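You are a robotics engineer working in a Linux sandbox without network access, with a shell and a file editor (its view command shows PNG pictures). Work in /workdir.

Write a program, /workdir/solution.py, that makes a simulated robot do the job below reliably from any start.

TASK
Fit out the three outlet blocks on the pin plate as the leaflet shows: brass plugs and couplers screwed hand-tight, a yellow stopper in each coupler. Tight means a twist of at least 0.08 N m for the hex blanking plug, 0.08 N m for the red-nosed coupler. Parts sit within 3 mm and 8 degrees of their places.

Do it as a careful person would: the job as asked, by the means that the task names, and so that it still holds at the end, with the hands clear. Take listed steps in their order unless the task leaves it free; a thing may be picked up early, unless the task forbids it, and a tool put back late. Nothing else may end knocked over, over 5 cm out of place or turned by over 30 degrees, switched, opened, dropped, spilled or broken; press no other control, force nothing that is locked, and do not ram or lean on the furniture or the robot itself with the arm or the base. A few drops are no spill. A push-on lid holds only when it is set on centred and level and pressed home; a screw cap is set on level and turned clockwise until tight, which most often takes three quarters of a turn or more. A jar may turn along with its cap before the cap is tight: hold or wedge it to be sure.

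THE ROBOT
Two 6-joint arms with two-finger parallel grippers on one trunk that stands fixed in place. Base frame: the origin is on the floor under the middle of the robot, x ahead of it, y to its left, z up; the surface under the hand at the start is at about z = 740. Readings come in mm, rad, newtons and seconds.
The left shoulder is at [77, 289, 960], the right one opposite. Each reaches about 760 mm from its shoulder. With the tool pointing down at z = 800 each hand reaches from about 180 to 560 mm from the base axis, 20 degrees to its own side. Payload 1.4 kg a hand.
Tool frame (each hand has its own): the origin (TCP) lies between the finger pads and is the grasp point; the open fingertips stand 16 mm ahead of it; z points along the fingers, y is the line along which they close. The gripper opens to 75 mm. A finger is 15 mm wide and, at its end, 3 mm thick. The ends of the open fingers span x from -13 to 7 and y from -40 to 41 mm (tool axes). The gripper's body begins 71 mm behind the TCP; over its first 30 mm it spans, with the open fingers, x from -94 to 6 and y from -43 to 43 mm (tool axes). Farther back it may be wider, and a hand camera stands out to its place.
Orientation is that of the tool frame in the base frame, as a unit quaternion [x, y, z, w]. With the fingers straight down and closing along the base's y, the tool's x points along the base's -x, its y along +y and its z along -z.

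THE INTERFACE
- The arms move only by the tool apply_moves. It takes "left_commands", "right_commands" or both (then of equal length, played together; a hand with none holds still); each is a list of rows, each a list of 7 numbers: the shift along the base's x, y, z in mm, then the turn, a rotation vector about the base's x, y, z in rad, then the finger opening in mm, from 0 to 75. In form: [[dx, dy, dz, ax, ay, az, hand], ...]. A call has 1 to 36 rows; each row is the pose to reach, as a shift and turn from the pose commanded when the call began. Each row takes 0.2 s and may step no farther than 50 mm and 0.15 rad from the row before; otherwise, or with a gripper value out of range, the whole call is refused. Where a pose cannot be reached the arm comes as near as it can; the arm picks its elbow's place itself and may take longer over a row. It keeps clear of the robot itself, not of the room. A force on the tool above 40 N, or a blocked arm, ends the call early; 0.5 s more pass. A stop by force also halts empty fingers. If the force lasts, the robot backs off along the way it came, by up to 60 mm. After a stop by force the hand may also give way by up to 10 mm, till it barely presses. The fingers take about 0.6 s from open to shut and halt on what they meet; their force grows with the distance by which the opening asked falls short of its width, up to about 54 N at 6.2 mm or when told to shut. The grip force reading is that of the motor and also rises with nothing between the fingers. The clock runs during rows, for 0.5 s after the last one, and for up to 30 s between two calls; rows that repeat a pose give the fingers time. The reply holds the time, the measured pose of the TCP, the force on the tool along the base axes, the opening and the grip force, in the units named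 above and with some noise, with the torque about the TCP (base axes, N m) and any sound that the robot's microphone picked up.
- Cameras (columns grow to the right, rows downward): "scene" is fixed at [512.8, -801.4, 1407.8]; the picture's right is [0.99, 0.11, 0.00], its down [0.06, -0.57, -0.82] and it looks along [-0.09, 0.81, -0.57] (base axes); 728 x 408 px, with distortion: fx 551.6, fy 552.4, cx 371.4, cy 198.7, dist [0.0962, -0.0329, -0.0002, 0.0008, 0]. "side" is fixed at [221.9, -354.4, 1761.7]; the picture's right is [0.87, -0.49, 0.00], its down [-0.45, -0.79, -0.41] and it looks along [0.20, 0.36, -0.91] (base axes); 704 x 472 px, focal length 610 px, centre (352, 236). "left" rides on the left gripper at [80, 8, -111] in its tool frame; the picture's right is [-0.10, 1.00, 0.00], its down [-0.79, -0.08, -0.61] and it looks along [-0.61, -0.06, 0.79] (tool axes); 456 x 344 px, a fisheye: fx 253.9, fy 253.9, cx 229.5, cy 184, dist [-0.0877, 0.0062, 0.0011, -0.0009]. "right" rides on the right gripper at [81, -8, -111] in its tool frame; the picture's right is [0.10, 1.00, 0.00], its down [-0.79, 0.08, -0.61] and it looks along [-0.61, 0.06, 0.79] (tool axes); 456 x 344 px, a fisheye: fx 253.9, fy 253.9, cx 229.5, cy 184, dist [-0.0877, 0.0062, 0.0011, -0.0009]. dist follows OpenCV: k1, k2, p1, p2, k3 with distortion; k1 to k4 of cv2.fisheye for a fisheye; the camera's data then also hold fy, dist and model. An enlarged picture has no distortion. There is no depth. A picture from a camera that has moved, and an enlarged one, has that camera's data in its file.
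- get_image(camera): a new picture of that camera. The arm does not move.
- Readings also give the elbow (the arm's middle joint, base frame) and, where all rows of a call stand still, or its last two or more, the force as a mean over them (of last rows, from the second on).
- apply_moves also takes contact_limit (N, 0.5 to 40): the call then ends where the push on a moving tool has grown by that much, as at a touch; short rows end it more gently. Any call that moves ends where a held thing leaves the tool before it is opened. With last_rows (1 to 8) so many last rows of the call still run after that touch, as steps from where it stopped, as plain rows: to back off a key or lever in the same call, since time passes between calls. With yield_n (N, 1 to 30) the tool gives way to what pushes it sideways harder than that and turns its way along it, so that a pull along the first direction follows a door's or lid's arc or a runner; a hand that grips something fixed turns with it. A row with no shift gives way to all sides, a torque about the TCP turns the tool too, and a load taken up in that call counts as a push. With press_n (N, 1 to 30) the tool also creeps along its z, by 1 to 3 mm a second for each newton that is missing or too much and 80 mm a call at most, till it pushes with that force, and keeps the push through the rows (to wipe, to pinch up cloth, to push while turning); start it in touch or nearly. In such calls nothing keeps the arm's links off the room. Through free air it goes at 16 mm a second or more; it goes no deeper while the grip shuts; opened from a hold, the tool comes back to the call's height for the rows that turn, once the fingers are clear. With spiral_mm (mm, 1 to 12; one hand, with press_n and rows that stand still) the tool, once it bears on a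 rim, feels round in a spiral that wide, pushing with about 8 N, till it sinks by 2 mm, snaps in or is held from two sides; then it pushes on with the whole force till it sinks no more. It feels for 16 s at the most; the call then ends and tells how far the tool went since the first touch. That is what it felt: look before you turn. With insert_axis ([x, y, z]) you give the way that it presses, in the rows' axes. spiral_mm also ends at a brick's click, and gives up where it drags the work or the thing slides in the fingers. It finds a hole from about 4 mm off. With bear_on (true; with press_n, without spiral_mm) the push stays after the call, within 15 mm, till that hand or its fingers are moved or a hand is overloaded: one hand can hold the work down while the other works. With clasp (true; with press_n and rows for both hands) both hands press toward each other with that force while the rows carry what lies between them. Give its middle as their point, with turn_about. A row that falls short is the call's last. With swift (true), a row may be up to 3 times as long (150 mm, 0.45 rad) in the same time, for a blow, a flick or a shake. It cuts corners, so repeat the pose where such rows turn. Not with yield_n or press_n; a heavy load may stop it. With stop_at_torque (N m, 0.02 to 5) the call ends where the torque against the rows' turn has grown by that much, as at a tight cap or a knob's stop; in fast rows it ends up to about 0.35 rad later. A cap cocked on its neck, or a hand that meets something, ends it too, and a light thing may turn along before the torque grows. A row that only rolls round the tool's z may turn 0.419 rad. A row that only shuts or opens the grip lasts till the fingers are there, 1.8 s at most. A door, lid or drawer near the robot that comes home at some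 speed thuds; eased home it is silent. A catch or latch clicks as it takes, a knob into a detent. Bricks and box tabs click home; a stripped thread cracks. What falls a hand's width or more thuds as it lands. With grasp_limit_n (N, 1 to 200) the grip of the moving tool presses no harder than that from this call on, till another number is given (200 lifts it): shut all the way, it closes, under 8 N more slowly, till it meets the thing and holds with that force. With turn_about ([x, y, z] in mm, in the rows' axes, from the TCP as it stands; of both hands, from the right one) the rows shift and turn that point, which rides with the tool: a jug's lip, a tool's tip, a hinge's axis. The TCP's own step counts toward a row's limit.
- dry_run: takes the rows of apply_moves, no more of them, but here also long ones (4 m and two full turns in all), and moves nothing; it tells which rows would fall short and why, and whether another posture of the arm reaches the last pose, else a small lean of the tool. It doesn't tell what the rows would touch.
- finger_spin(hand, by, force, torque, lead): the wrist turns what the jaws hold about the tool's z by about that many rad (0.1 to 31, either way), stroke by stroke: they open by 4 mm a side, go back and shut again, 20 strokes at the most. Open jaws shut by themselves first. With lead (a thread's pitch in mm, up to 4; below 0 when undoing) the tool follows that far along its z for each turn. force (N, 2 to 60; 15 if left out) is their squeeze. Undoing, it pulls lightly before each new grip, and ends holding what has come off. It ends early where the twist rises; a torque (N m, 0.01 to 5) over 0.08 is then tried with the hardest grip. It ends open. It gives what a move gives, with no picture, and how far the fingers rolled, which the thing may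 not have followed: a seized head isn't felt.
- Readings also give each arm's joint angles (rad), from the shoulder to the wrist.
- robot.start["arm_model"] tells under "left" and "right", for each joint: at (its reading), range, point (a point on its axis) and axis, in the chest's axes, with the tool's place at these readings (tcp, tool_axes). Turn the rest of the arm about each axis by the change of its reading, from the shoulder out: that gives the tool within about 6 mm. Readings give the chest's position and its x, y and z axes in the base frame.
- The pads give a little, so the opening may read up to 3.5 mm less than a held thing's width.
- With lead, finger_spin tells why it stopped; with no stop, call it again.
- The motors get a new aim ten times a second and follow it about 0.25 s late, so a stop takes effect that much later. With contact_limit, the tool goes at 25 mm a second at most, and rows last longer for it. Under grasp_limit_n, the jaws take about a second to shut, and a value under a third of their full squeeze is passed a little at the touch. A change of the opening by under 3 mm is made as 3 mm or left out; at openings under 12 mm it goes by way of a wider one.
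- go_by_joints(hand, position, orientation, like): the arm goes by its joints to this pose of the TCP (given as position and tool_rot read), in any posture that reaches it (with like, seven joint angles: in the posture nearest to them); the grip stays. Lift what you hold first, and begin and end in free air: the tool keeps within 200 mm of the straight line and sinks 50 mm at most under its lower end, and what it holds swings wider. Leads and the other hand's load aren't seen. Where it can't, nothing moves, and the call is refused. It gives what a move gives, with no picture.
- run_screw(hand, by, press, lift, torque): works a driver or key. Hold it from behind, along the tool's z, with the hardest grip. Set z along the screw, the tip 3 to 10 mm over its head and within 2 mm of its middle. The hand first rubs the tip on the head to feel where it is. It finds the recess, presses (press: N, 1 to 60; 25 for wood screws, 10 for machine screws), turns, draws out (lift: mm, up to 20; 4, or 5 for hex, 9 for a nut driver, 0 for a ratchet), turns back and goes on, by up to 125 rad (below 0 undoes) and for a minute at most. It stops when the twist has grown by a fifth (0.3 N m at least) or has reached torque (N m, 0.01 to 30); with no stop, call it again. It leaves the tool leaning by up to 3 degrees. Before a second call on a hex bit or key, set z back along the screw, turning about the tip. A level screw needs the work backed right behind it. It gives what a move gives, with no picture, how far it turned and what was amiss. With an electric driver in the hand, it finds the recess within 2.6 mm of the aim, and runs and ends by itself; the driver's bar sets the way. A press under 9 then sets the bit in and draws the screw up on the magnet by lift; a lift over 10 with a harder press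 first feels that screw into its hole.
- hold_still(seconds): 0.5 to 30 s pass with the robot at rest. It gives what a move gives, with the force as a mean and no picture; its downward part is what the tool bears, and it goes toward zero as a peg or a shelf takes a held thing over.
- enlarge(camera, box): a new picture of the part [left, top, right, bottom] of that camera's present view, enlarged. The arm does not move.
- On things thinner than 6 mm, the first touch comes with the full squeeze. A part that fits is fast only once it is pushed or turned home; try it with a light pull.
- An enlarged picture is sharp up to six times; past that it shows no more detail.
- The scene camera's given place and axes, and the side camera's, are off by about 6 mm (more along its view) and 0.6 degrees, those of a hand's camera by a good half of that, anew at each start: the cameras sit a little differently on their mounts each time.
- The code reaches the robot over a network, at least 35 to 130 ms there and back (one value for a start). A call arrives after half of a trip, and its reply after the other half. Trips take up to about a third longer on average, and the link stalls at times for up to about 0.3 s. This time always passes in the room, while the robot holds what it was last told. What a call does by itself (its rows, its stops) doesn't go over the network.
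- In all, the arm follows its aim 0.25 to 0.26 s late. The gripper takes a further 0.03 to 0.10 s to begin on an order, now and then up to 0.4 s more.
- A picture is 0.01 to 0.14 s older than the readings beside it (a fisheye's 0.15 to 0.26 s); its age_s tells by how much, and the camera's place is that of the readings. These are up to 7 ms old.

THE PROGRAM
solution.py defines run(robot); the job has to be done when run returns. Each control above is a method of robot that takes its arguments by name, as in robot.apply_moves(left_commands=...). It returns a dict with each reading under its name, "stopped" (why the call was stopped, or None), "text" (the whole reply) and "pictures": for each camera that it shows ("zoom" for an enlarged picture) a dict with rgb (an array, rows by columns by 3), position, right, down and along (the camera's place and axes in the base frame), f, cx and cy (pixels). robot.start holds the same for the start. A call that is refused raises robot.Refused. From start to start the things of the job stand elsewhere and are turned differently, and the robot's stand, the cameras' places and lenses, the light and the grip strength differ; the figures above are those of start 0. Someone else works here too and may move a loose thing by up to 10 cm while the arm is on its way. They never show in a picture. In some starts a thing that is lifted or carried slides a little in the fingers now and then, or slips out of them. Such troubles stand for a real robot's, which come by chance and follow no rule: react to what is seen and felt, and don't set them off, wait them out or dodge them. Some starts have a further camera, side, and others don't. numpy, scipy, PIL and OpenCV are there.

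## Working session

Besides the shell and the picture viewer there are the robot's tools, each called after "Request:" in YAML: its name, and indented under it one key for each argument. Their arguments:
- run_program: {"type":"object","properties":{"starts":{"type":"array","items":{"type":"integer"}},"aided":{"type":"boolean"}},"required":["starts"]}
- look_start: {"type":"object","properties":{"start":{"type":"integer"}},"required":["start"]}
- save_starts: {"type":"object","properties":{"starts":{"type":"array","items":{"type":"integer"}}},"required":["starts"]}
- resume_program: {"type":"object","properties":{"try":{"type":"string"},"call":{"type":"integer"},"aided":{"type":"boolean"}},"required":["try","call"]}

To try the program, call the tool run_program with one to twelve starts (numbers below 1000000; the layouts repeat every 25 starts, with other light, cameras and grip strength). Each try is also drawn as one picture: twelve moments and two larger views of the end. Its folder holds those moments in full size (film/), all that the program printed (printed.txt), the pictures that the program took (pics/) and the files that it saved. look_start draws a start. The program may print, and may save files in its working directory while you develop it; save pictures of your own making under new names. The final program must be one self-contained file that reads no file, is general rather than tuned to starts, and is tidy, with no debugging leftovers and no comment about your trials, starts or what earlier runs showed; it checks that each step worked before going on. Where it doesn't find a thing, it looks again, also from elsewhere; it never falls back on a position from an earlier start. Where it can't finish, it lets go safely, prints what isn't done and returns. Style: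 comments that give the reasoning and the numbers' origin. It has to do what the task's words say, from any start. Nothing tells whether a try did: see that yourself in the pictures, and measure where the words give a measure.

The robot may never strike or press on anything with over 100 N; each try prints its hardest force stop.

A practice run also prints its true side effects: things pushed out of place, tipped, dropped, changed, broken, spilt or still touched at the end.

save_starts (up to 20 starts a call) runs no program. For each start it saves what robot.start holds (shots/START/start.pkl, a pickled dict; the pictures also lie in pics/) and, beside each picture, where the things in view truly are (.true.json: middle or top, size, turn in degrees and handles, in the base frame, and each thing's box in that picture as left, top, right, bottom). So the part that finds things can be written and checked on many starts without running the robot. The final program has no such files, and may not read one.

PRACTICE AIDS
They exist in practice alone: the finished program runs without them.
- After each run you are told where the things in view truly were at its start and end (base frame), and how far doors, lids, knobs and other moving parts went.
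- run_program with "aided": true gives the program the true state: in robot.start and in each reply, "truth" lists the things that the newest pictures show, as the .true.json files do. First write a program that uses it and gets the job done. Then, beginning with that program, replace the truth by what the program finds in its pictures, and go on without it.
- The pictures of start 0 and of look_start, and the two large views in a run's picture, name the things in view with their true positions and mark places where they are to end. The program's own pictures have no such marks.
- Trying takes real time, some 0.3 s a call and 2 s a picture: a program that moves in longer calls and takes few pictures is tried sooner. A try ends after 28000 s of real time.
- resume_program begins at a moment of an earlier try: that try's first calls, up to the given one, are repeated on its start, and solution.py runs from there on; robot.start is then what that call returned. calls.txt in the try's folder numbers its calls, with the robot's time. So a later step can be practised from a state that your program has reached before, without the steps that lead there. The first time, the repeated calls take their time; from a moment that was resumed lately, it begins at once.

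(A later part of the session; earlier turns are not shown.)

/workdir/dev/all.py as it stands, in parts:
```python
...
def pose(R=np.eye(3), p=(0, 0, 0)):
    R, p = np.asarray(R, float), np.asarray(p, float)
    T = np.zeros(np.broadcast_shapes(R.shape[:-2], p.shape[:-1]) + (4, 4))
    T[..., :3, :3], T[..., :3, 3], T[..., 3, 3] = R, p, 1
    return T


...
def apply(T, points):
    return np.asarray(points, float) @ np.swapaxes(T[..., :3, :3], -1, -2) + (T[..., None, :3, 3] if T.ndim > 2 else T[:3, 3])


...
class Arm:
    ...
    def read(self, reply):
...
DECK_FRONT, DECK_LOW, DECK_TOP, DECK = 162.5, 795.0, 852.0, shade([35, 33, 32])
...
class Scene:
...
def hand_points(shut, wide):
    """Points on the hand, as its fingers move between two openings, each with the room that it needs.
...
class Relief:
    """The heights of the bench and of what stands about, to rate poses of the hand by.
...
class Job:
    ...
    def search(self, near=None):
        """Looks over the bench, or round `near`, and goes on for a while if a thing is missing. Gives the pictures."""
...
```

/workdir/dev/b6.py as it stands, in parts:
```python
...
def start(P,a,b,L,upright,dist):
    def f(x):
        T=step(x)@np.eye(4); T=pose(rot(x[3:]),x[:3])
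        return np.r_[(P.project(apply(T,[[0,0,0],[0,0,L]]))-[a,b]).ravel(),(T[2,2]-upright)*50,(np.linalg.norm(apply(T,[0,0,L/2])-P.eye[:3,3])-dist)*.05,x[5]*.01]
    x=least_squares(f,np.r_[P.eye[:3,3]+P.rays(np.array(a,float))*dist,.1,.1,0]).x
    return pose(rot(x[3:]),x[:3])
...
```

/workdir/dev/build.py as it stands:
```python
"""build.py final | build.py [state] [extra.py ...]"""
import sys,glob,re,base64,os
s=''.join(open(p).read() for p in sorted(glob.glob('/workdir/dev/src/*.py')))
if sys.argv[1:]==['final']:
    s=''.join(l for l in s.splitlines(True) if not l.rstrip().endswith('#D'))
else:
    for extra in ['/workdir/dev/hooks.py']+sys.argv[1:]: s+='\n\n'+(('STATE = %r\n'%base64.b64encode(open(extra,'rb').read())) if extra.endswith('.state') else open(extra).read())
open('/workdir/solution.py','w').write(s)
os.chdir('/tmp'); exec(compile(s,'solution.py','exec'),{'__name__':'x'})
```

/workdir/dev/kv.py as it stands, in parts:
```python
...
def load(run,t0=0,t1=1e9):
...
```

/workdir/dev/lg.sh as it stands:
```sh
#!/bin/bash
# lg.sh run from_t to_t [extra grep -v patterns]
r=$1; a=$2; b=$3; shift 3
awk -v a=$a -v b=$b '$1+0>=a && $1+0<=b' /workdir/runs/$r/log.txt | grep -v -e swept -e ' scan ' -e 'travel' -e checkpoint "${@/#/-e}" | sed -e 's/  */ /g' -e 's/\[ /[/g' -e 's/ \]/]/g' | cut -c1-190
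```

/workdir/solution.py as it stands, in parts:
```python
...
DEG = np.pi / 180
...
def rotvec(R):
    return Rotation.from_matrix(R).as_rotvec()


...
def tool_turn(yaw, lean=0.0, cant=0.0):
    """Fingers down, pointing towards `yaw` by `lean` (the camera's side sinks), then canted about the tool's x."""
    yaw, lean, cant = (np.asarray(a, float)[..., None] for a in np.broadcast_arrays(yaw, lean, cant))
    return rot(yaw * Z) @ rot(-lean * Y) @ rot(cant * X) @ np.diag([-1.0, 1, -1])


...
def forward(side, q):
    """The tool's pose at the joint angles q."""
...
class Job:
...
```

```bash
cd /workdir && dev/lg.sh 028_start28 56 72 locate have | head -12; echo; dev/lg.sh 030_start67 222 262 locate slide | head -24; echo;  dev/lg.sh 030_start67 800 822 locate slide gauge | head -12; echo; dev/lg.sh 030_start55 1405 1432 locate slide gauge| head; 
```

```text
 57 view left [-0. 323.2 1022.] gain 24.55 unseen 32
 57 search over, missing [] deck [162.5 -195.8 821.9 163.3 204.2 823.9]
 57 leaflet 34.74 [230. -60. 740.] -1.50
 57 SLOT 0 the block of the left outlet
 57 pick left cost 0.30 block at [74.3 287.4 764.7] tilt 1 dir 0 | true block off [1.3 0.4 -0.3] yaw 0 tilt 0 yaw 0 lean 10 cant 0 pinch [-3. 0. 11.] axis [-0.2 0. -1.]
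 63 again [0.84, 0.84] block at [74.1 287.8 764.5] tilt 0 dir -0 | true block off [1.1 0.8 -0.5] yaw 0 tilt 0 moved [-0.2 0.5 -0.2]
 63 take cost 0.32 yaw -0 lean 10 cant -0 pinch [-3. 0. 11.] axis [-0.2 0. -1.]
 63 TRUE NEW PLACE block [-17. 265. 765.] tilt 0
 66 again [-0.08] block at [69.9 280.5 765.] tilt 1 dir 1 | true block off [-3.1 80.5 -0.] yaw 0 tilt 0 moved [-4.2 -7.3 0.5]
 66 TROUBLE a block is no longer where it was
 70 view left [-57.2 320. 987.4] gain 23.64 unseen 26

 224 inspect 0.81 [-0.3 0.2 0.5] slant 0.66 block at [37.6 -84.8 777.] tilt 1 dir 0 | true block off [-0.4 -0.8 1.] yaw 0 tilt 0
 224 SLOT 3 the plug of the left outlet
 224 pick left cost 0.13 plug at [-123.9 -17.3 764.3] tilt 1 dir 2 | true plug off [0.1 -0.3 1.3] yaw -118 tilt 0 yaw -88 lean 10 cant -0 pinch [-0. 0. 18.] axis [-0.2 0. -1.]
 238 again [0.51, 0.51] plug at [-124.1 -17.9 764.3] tilt 0 dir 2 | true plug off [-0.1 -0.9 1.3] yaw -118 tilt 0 moved [-0.2 -0.6 0.]
 238 take cost 0.13 yaw -88 lean 10 cant -0 pinch [-0. 0. 18.] axis [-0.2 0. -1.]
 238 TRUE NEW PLACE plug [-81. -58. 761.] tilt 90
 241 again [-0.2] plug at [-127.4 -17.6 763.2] tilt 0 dir 15 | true plug off [-46.4 40.4 2.2] yaw -129 tilt 90 moved [-3.3 0.3 -1.1]
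 241 TROUBLE a plug is no longer where it was
 247 view left [-0. 132.2 987.4] gain 20.84 unseen 26
 251 view left [-75. 52.2 987.4] gain 6.96 unseen 6
 251 search over, missing []
 251 pick right cost 0.92 plug at [185.7 -182.7 751.5] tilt 0 dir 68 | true plug off [0.7 0.3 0.5] yaw 70 tilt 0 yaw -7 lean 20 cant -0 pinch [0. 0. 17.8] axis [-0.3 0. -0.9]

 805 stroke 3 True [0. 120.] height 2.73 [0.5 -0.9 3.6] w 18.20 T [-0.2 -0.2 0.4] lag [-0.2 1.4 0. 0.3 0. 0.3]
 817 stroke 4 True [0. 120.] height 2.28 [-0.8 -0.4 3.8] w 18.20 T [0.5 -0.7 0.4] lag [-0.1 1.2 0.5 -0.4 0.4 0.6]
 817 TRUE NEW PLACE coupler [129. -106. 761.] tilt 89

1414 stroke 6 True [0. 120.] height 1.40 [0.9 -1.7 3.] w 18.60 T [-1.6 1.7 0.1] lag [-0. 1.5 0.1 1. 0.4 -1.1]
1428 stroke 7 True [0. 120.] height 0.95 [0.1 -1.4 4.] w 18.20 T [-1.5 2.5 0.8] lag [-0.1 1.9 -0.2 1. 0.3 -1.1]
1429 TRUE NEW PLACE coupler [186. -94. 749.] tilt 89
```

```bash
cd /workdir && grep -n "SLOT 2" runs/030_start66/log.txt; awk '/SLOT 2/{f=1} f' runs/030_start66/log.txt | grep -v "slide\| scan " | sed -e 's/  */ /g' -e 's/\[ /[/g' | cut -c1-330 | head -44; echo; awk '/SLOT 8/{f=1} f' runs/030_start67/log.txt | grep -v "slide\| scan \|locate" | sed -e 's/  */ /g' -e 's/\[ /[/g' | cut -c1-330 | head -24
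```

```text
181: 174 SLOT 2 the block of the right outlet
 174 SLOT 2 the block of the right outlet
 174 pick left cost 14.62 block at [-155.7 166.6 763.9] tilt 18 dir 104 | true block off [-0.7 -0.4 -0.1] yaw 104 tilt 18 yaw -74 lean -14 cant -12 pinch [-52. -0. 13.] axis [0.3 -0.2 -0.9]
 174 travel left [0. 0. 0.] 0.03
 180 swept left q [52. 28. 104. 65. 83. -27.] short [0.1 0. -0.1 -0.2 -0. 0.3] t 180.40
 180 locate left True 376 0.94 surprise 3.91 moved [0.9 -3.7 -0.5]
 180 again [0.73, 0.73] block at [-155.7 164.9 763.5] tilt 18 dir 104 | true block off [-0.7 -2.1 -0.5] yaw 104 tilt 18 moved [-0. -1.7 -0.5]
 180 take cost 14.15 yaw -72 lean -26 cant -12 pinch [-52. 0. 13.] axis [0.5 -0.2 -0.9]
 184 !! None ["left hand out of reach, approached as far as the arm can: row 9 (row 9: the arm would meet the robot's body; short by 5.0 mm and 0.0 rad)"]
 184 TROUBLE the arm stopped: out of reach
 186 pick left cost 16.81 block at [-155.7 164.9 763.5] tilt 18 dir 104 | true block off [-0.7 -2.1 -0.5] yaw 104 tilt 18 yaw -77 lean 5 cant -14 pinch [-52. 0. 13.] axis [0. -0.4 -0.9]
 186 travel left [40. 0. 0.] 0.19
 190 swept left q [46. 14. 119. 50. 75. -33.] short [-0.1 -0.7 0. -0.2 -0.2 0. ] t 190.10
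 190 locate left True 324 0.88 surprise 2.37 moved [0.8 0.7 0.6]
 190 again [0.7, 0.46] block at [-156.2 164.8 763.4] tilt 18 dir 104 | true block off [-1.2 -2.2 -0.6] yaw 104 tilt 18 moved [-0.5 -0.1 -0.1]
 190 take cost 17.21 yaw -77 lean 5 cant -14 pinch [-52. 0. 13.] axis [0. -0.4 -0.9]
 193 !! None ["left hand out of reach, approached as far as the arm can: row 4 (row 4: the arm would meet the robot's body; short by 11.0 mm and 0.0 rad)"]
 193 TROUBLE the arm stopped: out of reach
 194 pick left cost 17.15 block at [-156.2 164.8 763.4] tilt 18 dir 104 | true block off [-1.2 -2.2 -0.6] yaw 104 tilt 18 yaw -72 lean -26 cant -12 pinch [-52. 0. 13.] axis [0.5 -0.2 -0.9]
 194 travel left [40. 0. 0.] 0.23
 198 swept left q [54. 39. 94. 75. 86. -23.] short [-0.4 -0.3 -1.4 1. 0.4 -0.7] t 198.30
 198 locate left True 385 0.95 surprise 3.65 moved [1.6 -1.3 -1.2]
 198 again [0.73, 0.34] block at [-155.5 164.9 762.9] tilt 18 dir 104 | true block off [-0.5 -2.1 -1.1] yaw 104 tilt 18 moved [0.8 0.1 -0.5]
 198 take cost 17.17 yaw -72 lean -26 cant -12 pinch [-52. 0. 13.] axis [0.5 -0.2 -0.9]
 200 !! None ["left hand out of reach, approached as far as the arm can: row 3 (row 3: the arm would meet the robot's body; short by 9.0 mm and 0.0 rad)"]
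 200 TROUBLE the arm stopped: out of reach
 202 pick left cost 19.82 block at [-155.5 164.9 762.9] tilt 18 dir 104 | true block off [-0.5 -2.1 -1.1] yaw 104 tilt 18 yaw -77 lean 5 cant -14 pinch [-52. 0. 13.] axis [0. -0.4 -0.9]
 202 travel left [40. 0. 0.] 0.14
 206 swept left q [46. 13. 120. 49. 75. -33.] short [-0.2 0.1 -0.9 0.6 -0.3 -0.1] t 206.40
 206 locate left True 324 0.89 surprise 1.93 moved [0.5 0.9 0.6]
 206 again [0.69, 0.37] block at [-156.2 164.8 763.1] tilt 18 dir 104 | true block off [-1.2 -2.2 -0.9] yaw 104 tilt 18 moved [-0.7 -0.1 0.2]
 206 take cost 20.29 yaw -77 lean 5 cant -14 pinch [-52. 0. 13.] axis [0. -0.4 -0.9]
 209 !! None ["left hand out of reach, approached as far as the arm can: row 4 (row 4: the arm would meet the robot's body; short by 8.0 mm and 0.0 rad)"]
 209 TROUBLE the arm stopped: out of reach
 211 pick left cost 17.17 block at [-156.2 164.8 763.1] tilt 18 dir 104 | true block off [-1.2 -2.2 -0.9] yaw 104 tilt 18 yaw -72 lean -26 cant -12 pinch [-52. 0. 13.] axis [0.5 -0.2 -0.9]
 211 travel left [40. 0. 0.] 0.14
 214 swept left q [53. 39. 93. 75. 86. -24.] short [0.1 -0.8 -0.1 0.2 0.6 -0.1] t 214.50
 214 locate left True 378 0.96 surprise 3.39 moved [2. -0.8 -1.1]
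 214 again [0.75, 0.39] block at [-155.4 164.9 763. ] tilt 18 dir 104 | true block off [-0.4 -2.1 -1. ] yaw 104 tilt 18 moved [0.7 0.1 -0.1]
 214 take cost 17.16 yaw -72 lean -26 cant -12 pinch [-52. 0. 13.] axis [0.5 -0.2 -0.9]
 217 !! None ["left hand out of reach, approached as far as the arm can: row 4 (row 4: the arm would meet the robot's body; short by 12.0 mm and 0.0 rad)"]
 217 TROUBLE the arm stopped: out of reach
 218 pick left cost 19.72 block at [-155.4 164.9 763. ] tilt 18 dir 104 | true block off [-0.4 -2.1 -1. ] yaw 104 tilt 18 yaw -77 lean 5 cant -14 pinch [-52. 0. 13.] axis [0. -0.4 -0.9]
 218 travel left [40. 0. 0.] 0.15
 222 swept left q [46. 14. 120. 50. 75. -33.] short [-0. -0.5 -0.4 0.2 -0.5 0.3] t 222.50

1461 SLOT 8 the coupler of the right outlet
1461 pick right cost 9.46 coupler at [-191.9 -230.7 748.8] tilt 87 dir -117 | true coupler off [-0.9 0.3 -0.2] yaw 154 tilt 89 yaw 63 lean -18 cant 0 pinch [0. -0. 10.9] axis [1. 0. 0.3]
1461 travel right [0. 0. 0.] 0.08
1471 swept right q [29. 13. 135. 49. 99. -36.] short [0.3 0.3 -0.3 -0. -0. 0.3] t 1471.40
1471 again [0.51, 0.51] coupler at [-192.3 -230.7 748.9] tilt 89 dir -117 | true coupler off [-1.3 0.3 -0.1] yaw 154 tilt 89 moved [-0.4 0. 0.1]
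1471 take cost 9.47 yaw 63 lean -16 cant 0 pinch [0. -0. 10.9] axis [1. 0. 0.3]
1473 !! None ["right hand out of reach, approached as far as the arm can: row 4 (row 4: the arm would meet the robot's body; short by 5.0 mm and 0.0 rad)"]
1473 TROUBLE the arm stopped: out of reach
1475 pick right cost 9.11 coupler at [-192.3 -230.7 748.9] tilt 89 dir -117 | true coupler off [-1.3 0.3 -0.1] yaw 154 tilt 89 yaw -27 lean -15 cant -1 pinch [0. 0. 25.1] axis [0. -1. 0.]
1475 travel right [40. 0. 120.] 0.43
1487 swept right q [-11. 18. 127. 52. 86. 12.] short [0.3 -0.9 0. 0.1 -0.3 0.5] t 1487.40
1487 again [0.47, 0.46] coupler at [-193.4 -231.1 748.7] tilt 89 dir -117 | true coupler off [-2.4 -0.1 -0.3] yaw 154 tilt 89 moved [-1.1 -0.4 -0.2]
1487 take cost 9.22 yaw -27 lean -15 cant -1 pinch [0. 0. 25.1] axis [0. -1. 0.]
1490 again [0.41] coupler at [-191.2 -231.4 749.5] tilt 89 dir -116 | true coupler off [-0.2 -0.4 0.5] yaw 154 tilt 89 moved [2.3 -0.4 0.8]
1493 at grasp [-1. 2.1 -1.6]
1494 shut [-2. 2.1 -1.9] w 49.80
1498 gauge [0.23, 0.21] shift [0.6 0.1 0.4] turn [-0.1 0. 0.2] pinch [1.4 1.5 25.2] w 49.80 coupler at [-154.5 -250.2 817.6] tilt 89 dir -117 | true coupler off [-1.5 -1.2 -0.4] yaw 154 tilt 89
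1498 release cost 7.59 fit inf
1498 travel right [0. 0. 0.] 0.00
1501 swept right q [-1. 39. 83. 60. 89. -5.] short [0.2 0.1 -0.1 -0.1 0.2 0.4] t 1501.90
1501 gauge [0.22, 0.19] shift [-0.1 -0. 0.6] turn [-0.2 0.1 0.1] pinch [1.5 0.9 25.2] w 49.80 coupler at [41. -245.7 836.5] tilt 90 dir -90 | true coupler off [-0. 0.3 0.5] yaw 180 tilt 90
1501 put coupler at [42. -244. 768.] tilt 90 dir -90 | true coupler off [1. 2. -68.] yaw 180 tilt 90 yaw 0 lean 0 cant -0
1508 down [0.1 -0.4 -0.1] [-0.1 0.3 0.2]
1514 again [0.59, 0.59] coupler at [44.6 -243.4 767.1] tilt 89 dir -89 | true coupler off [0.6 0.6 0.1] yaw -179 tilt 89 moved [2.9 1. -0.9]
```

```bash
cd /workdir && python3 dev/build.py final && cp solution.py dev/final_030.py && cat > dev/s5.py <<'E'
def run(robot):
    job=Job(robot); A=job.arms[0]; start=forward(1,A.q); out=[]
    rng=np.random.default_rng(0); cases=[]
    for op in (75,40,0):
        for yaw in (0,-45,-90,45):
            for z in (765,800,840): cases.append((yaw,0,0,z,op))
    for yaw,lean,cant in [(0,-15,0),(0,-30,0),(0,-45,0),(0,-60,0),(-90,0,-15),(-90,0,-30),(-90,0,-45),(-75,-15,-33),(-75,-26,-12),(-45,-30,0),(-45,-30,-30),(0,15,0),(0,30,0),(-120,0,0),(-120,30,0)]:
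        for op in (70,40): cases.append((yaw,lean,cant,770,op))
    for _ in range(50): cases.append((rng.uniform(-110,60),rng.uniform(-50,20),rng.uniform(-30,30),rng.uniform(755,860),rng.choice([20,40,70])))
    for yaw,lean,cant,z,op in cases:
        R=tool_turn(yaw*DEG,lean*DEG,cant*DEG); rv=rotvec(R@start[:3,:3].T)
        rows=[[*(np.array([x,100,z])-start[:3,3]),*rv,float(op)] for x in [330]+list(np.arange(290,119,-5))]
        try: t=robot.dry_run(left_commands=np.round(rows,5).tolist())['text']
        except robot.Refused as e: t='REFUSED '+str(e)
        out.append(((yaw,lean,cant,z,op),t))
    pickle.dump(out,open('dry.pkl','wb'))
E
python3 dev/build.py dev/s5.py
```

```text
(no output)
```

Request:
run_program:
  starts: [66]
  aided: true

```text
start 66: the program ran to its end; ended at 15 s after 116 calls; force stops 0; side effects: none; picture: runs/031_start66/film.png
truly, at the start (base frame, mm): twin-port outlet block middle [418.0, 185.0, 765.0], turned 0.0 degrees; yellow dust stopper middle [175.0, -199.0, 749.0], turned 101.0 degrees; twin-port outlet block middle [418.0, 272.0, 765.0], turned 0.0 degrees; yellow dust stopper middle [266.0, -82.0, 761.0], turned 31.0 degrees; twin-port outlet block middle [190.0, 152.0, 764.0], turned 104.0 degrees; yellow dust stopper middle [260.0, -300.0, 761.0], turned -90.0 degrees; hex blanking plug middle [512.0, -144.0, 751.0], turned 123.0 degrees; red-nosed coupler middle [525.0, -61.0, 749.0], turned 16.0 degrees; hex blanking plug middle [345.0, -245.0, 763.0], turned -90.0 degrees; red-nosed coupler middle [482.0, -273.0, 762.0], turned -19.0 degrees; hex blanking plug middle [181.0, -352.0, 749.0], turned 96.0 degrees; red-nosed coupler middle [430.0, -300.0, 777.0], turned -90.0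 degrees; pin plate middle [387.0, -15.0, 762.0], turned -90.0 degrees; outlet parts board middle [345.0, -15.0, 749.0], turned -90.0 degrees; outlet block leaflet middle [672.0, -36.0, 873.0], turned -90.0 degrees
truly, at the end (base frame, mm): twin-port outlet block middle [418.0, 185.0, 765.0], turned 0.0 degrees; yellow dust stopper middle [175.0, -199.0, 749.0], turned 101.0 degrees; twin-port outlet block middle [418.0, 272.0, 765.0], turned 0.0 degrees; yellow dust stopper middle [266.0, -82.0, 761.0], turned 31.0 degrees; twin-port outlet block middle [190.0, 152.0, 764.0], turned 104.0 degrees; yellow dust stopper middle [260.0, -300.0, 761.0], turned -90.0 degrees; hex blanking plug middle [512.0, -144.0, 751.0], turned 123.0 degrees; red-nosed coupler middle [525.0, -61.0, 749.0], turned 16.0 degrees; hex blanking plug middle [345.0, -245.0, 763.0], turned -90.0 degrees; red-nosed coupler middle [482.0, -273.0, 762.0], turned -19.0 degrees; hex blanking plug middle [181.0, -352.0, 749.0], turned 96.0 degrees; red-nosed coupler middle [430.0, -300.0, 777.0], turned -90.0 degrees; pin plate middle [387.0, -15.0, 762.0], turned -90.0 degrees; outlet parts board middle [345.0, -15.0, 749.0], turned -90.0 degrees; outlet block leaflet middle [672.0, -36.0, 873.0], turned -90.0 degrees
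```

```bash
cd /workdir && python3 - <<'E'
import pickle
o=pickle.load(open('runs/031_start66/dry.pkl','rb'))
for i in (0,6,40,70): print(o[i][0],o[i][1][:900],'\n')
E
```

```text
(0, 0, 0, 765, 75) left hand would fall short: row 27, 28, 29, 30, 31, 32, 33, 34, 35, 36 (row 27: the arm would meet the robot's body; short by 7.0 mm and 0.0 rad; no clear posture reaches the last pose from here) 

(-90, 0, 0, 765, 75) left hand would fall short: row 16, 17, 18, 19, 20, 21, 22, 23, 24, 25, 26, 27, 28, 29, 30, 31, 32, 33, 34, 35, 36 (row 16: the arm would meet the robot's body; short by 7.0 mm and 0.0 rad; no clear posture reaches the last pose from here) 

(0, -45, 0, 770, 70) left hand would fall short: row 1, 31, 32, 33, 34, 35, 36 (row 1: joint 4 at its end (1 is at the shoulder); short by 28.0 mm and 0.105 rad; no clear posture reaches the last pose from here; it does with the tool turned by [0.0, 0.524, 0.0] rad about the base axes) 

(-59.04897860864459, -20.41189451616391, -28.30081973127222, 768.0497440324542, np.int64(20)) left hand would fall short: row 22, 23, 24, 25, 26, 27, 28, 29, 30, 31, 32, 33, 34, 35, 36 (row 22: the arm would meet the robot's body; short by 4.0 mm and 0.0 rad; no clear posture reaches the last pose from here) 
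```

```bash
cd /workdir && cat > dev/d3.py <<'E'
exec(open('/workdir/dev/lib.py').read()); import re
o=pickle.load(open('/workdir/runs/031_start66/dry.pkl','rb')); data=[]
for c,t in o:
    m=re.search(r"\(row (\d+): the arm would meet the robot's body; short by ([\d.]+)",t)
    if m: data.append((*c,290-5*(int(m[1])-2)+float(m[2])))
data=np.array(data,float); S=Scene(); R=Relief(S)
def pts(d):
    T=pose(tool_turn(*d[:3]*DEG),(d[5],100,d[3])); b=hand_points(d[4],d[4]); return T,b
if __name__=='__main__':
  print(len(data))
  for d in data:
    T,b=pts(d); P=apply(T,b[:,:3]); r=np.maximum(P[:,0]-DECK_FRONT,np.maximum(P[:,2]-DECK_TOP,DECK_LOW-P[:,2]))-b[:,3]*(b[:,3]>10)
    print(d.round().astype(int),'room %.0f'%r.min(),b[r.argmin(),:3].round().astype(int),P[r.argmin(),::2].round().astype(int))
E
python3 dev/d3.py | sed -e 's/  */ /g' -e 's/\[ /[/g' | paste - - | head -50
```

```text
100	[0 0 0 765 75 172] room 2 [7 -60 -71] [165 836]
[0 0 0 800 75 172] room 3 [6 -42 8] [166 792]	[0 0 0 840 75 172] room 3 [6 -40 16] [166 824]
[-45 0 0 765 75 214] room 4 [7 -60 -71] [167 836]	[-45 0 0 800 75 214] room 5 [6 -60 -54] [167 854]
[-45 0 0 840 75 201] room 3 [6 -44 -10] [165 850]	[-90 0 0 765 75 227] room 5 [-95 -60 -54] [168 819]
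[-90 0 0 800 75 227] room 5 [-95 -60 -54] [168 854]	[-90 0 0 840 75 213] room 6 [-30 -44 -10] [168 850]
[45 0 0 765 75 212] room 2 [7 60 -71] [165 836]	[45 0 0 800 75 212] room 3 [6 60 -54] [165 854]
[45 0 0 840 75 201] room 3 [6 44 -10] [165 850]	[0 0 0 765 40 172] room 2 [7 -45 -71] [165 836]
[0 0 0 800 40 172] room 3 [6 -24 8] [166 792]	[0 0 0 840 40 172] room 3 [6 -23 16] [166 824]
[-45 0 0 765 40 214] room 15 [7 -45 -71] [177 836]	[-45 0 0 800 40 214] room 17 [6 -42 -54] [180 854]
[-45 0 0 840 40 201] room 12 [6 -31 -21] [175 861]	[-90 0 0 765 40 227] room 20 [-95 -45 -71] [182 836]
[-90 0 0 800 40 227] room 20 [-95 -45 -71] [182 871]	[-90 0 0 840 40 213] room 20 [-40 -31 -21] [182 861]
[45 0 0 765 40 212] room 13 [7 45 -71] [175 836]	[45 0 0 800 40 212] room 15 [6 42 -54] [178 854]
[45 0 0 840 40 201] room 12 [6 31 -21] [175 861]	[0 0 0 765 0 172] room 2 [7 -45 -71] [165 836]
[0 0 0 800 0 172] room 3 [6 -4 8] [166 792]	[0 0 0 840 0 172] room 3 [6 -3 16] [166 824]
[-45 0 0 765 0 214] room 15 [7 -45 -71] [177 836]	[-45 0 0 800 0 214] room 19 [7 -45 -71] [177 871]
[-45 0 0 840 0 201] room 23 [6 -15 -33] [186 873]	[-90 0 0 765 0 227] room 20 [-95 -45 -71] [182 836]
[-90 0 0 800 0 227] room 20 [-95 -45 -71] [182 871]	[-90 0 0 840 0 213] room 32 [-66 -19 -44] [194 884]
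[45 0 0 765 0 212] room 13 [7 45 -71] [175 836]	[45 0 0 800 0 212] room 19 [7 45 -71] [175 871]
[45 0 0 840 0 201] room 23 [6 15 -33] [186 873]	[0 -15 0 770 70 166] room 3 [6 -46 -21] [165 792]
[0 -15 0 770 40 166] room 3 [6 -31 -21] [165 792]	[0 -30 0 770 70 158] room 4 [6 -46 -21] [163 791]
[0 -30 0 770 40 158] room 4 [6 -31 -21] [163 791]	[-90 0 -15 770 70 212] room 8 [-95 -57 -54] [171 837]
[-90 0 -15 770 40 212] room 23 [-95 -42 -54] [185 833]	[-90 0 -30 770 70 202] room 5 [-21 -40 0] [167 790]
[-90 0 -30 770 40 202] room 17 [-21 -25 0] [180 783]	[-75 -15 -33 770 70 199] room 4 [6 -40 0] [166 793]
[-75 -15 -33 770 40 199] room 15 [6 -25 0] [178 785]	[-75 -26 -12 770 70 207] room 7 [6 -54 -44] [170 822]
[-75 -26 -12 770 40 207] room 20 [6 -25 0] [182 778]	[-45 -30 0 770 70 195] room 4 [6 -46 -21] [166 791]
[-45 -30 0 770 40 195] room 13 [6 -27 -10] [176 782]	[0 15 0 770 70 291] room 10 [102 -22 -123] [161 862]
[0 15 0 770 40 291] room 10 [102 -22 -123] [161 862]	[0 30 0 770 70 313] room 1 [102 -22 -123] [163 826]
[0 30 0 770 40 313] room 1 [102 -22 -123] [163 826]	[-120 0 0 770 70 264] room 5 [-95 -57 -54] [167 824]
[-120 0 0 770 40 264] room 15 [-95 -45 -71] [178 841]	[-120 30 0 770 70 242] room 9 [-81 -57 -54] [171 857]
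[-120 30 0 770 40 242] room 15 [-95 -42 -54] [178 864]	[-2 -31 -28 757 20 150] room 3 [6 -25 -33] [165 795]
[45 -8 14 812 70 200] room 4 [6 38 16] [166 806]	[49 7 -30 845 40 227] room 17 [6 39 -44] [179 863]
[-59 -20 -28 768 20 194] room 18 [6 -15 0] [181 777]	[0 -7 -7 860 70 174] room 3 [6 38 16] [165 840]
[57 -2 9 827 70 205] room 4 [6 46 -21] [167 855]	[-87 1 2 788 40 229] room 19 [7 -45 -71] [182 857]
[-27 12 26 793 70 213] room -1 [7 -57 -71] [162 829]	[-55 -8 -10 796 40 205] room 17 [6 -23 16] [180 785]
[41 -34 7 764 40 185] room 11 [6 31 -21] [173 788]	[-101 -22 -18 765 20 228] room 22 [-95 -45 -71] [185 805]
[-11 -29 10 776 70 173] room 4 [6 -35 -21] [167 792]	[-35 17 0 800 70 219] room 6 [6 -57 -54] [168 850]
[59 16 -2 835 40 216] room 15 [6 35 -33] [177 863]	[-25 -13 17 799 20 195] room 10 [7 -45 -71] [172 853]
[11 15 -23 832 70 191] room 4 [6 57 -54] [164 856]	[48 18 -29 846 20 228] room 22 [6 32 -54] [177 874]
[30 -16 -16 839 20 195] room 17 [6 25 -33] [179 865]	[-65 -12 -3 853 70 207] room 5 [6 -38 16] [168 841]
[-103 1 7 758 70 253] room 3 [-95 -57 -101] [165 853]	[-107 3 1 853 70 213] room 6 [-21 -40 0] [168 853]
[-99 9 -26 791 20 209] room 27 [-6 -13 16] [189 784]	[54 -11 -14 780 40 224] room 14 [7 45 -71] [176 838]
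[41 -34 -23 785 70 208] room 5 [6 57 -54] [168 812]	[-16 7 4 785 40 195] room 5 [7 -45 -71] [167 852]
[-40 7 8 856 40 198] room 12 [6 -27 -10] [175 861]	[-16 -8 21 770 40 189] room 8 [7 -45 -71] [171 821]
[-41 14 -27 841 70 199] room 4 [6 -38 16] [167 843]	[31 -49 -8 763 40 176] room 9 [6 35 -33] [170 786]
[37 -46 -7 800 20 201] room 18 [6 13 16] [181 792]	[-27 18 17 787 70 288] room -1 [90 -22 -107] [162 851]
[37 12 1 791 20 216] room 10 [7 45 -71] [172 860]	[59 -28 -19 847 20 214] room 25 [-37 45 -71] [187 877]
[4 17 26 834 70 181] room 4 [6 35 -10] [166 855]	[36 -33 -22 825 20 203] room 19 [7 45 -71] [180 871]
[-82 -22 25 814 70 245] room 2 [-66 -57 -101] [165 852]	[57 -10 -30 836 20 233] room 22 [-8 45 -71] [179 874]
[56 -9 -11 775 40 224] room 13 [7 45 -101] [175 865]	[-77 -10 6 856 70 209] room 6 [6 -40 0] [168 853]
[-98 -15 15 774 70 255] room -3 [-95 -57 -101] [160 829]	[-99 1 -25 796 40 208] room 15 [-95 -42 -54] [177 864]
```

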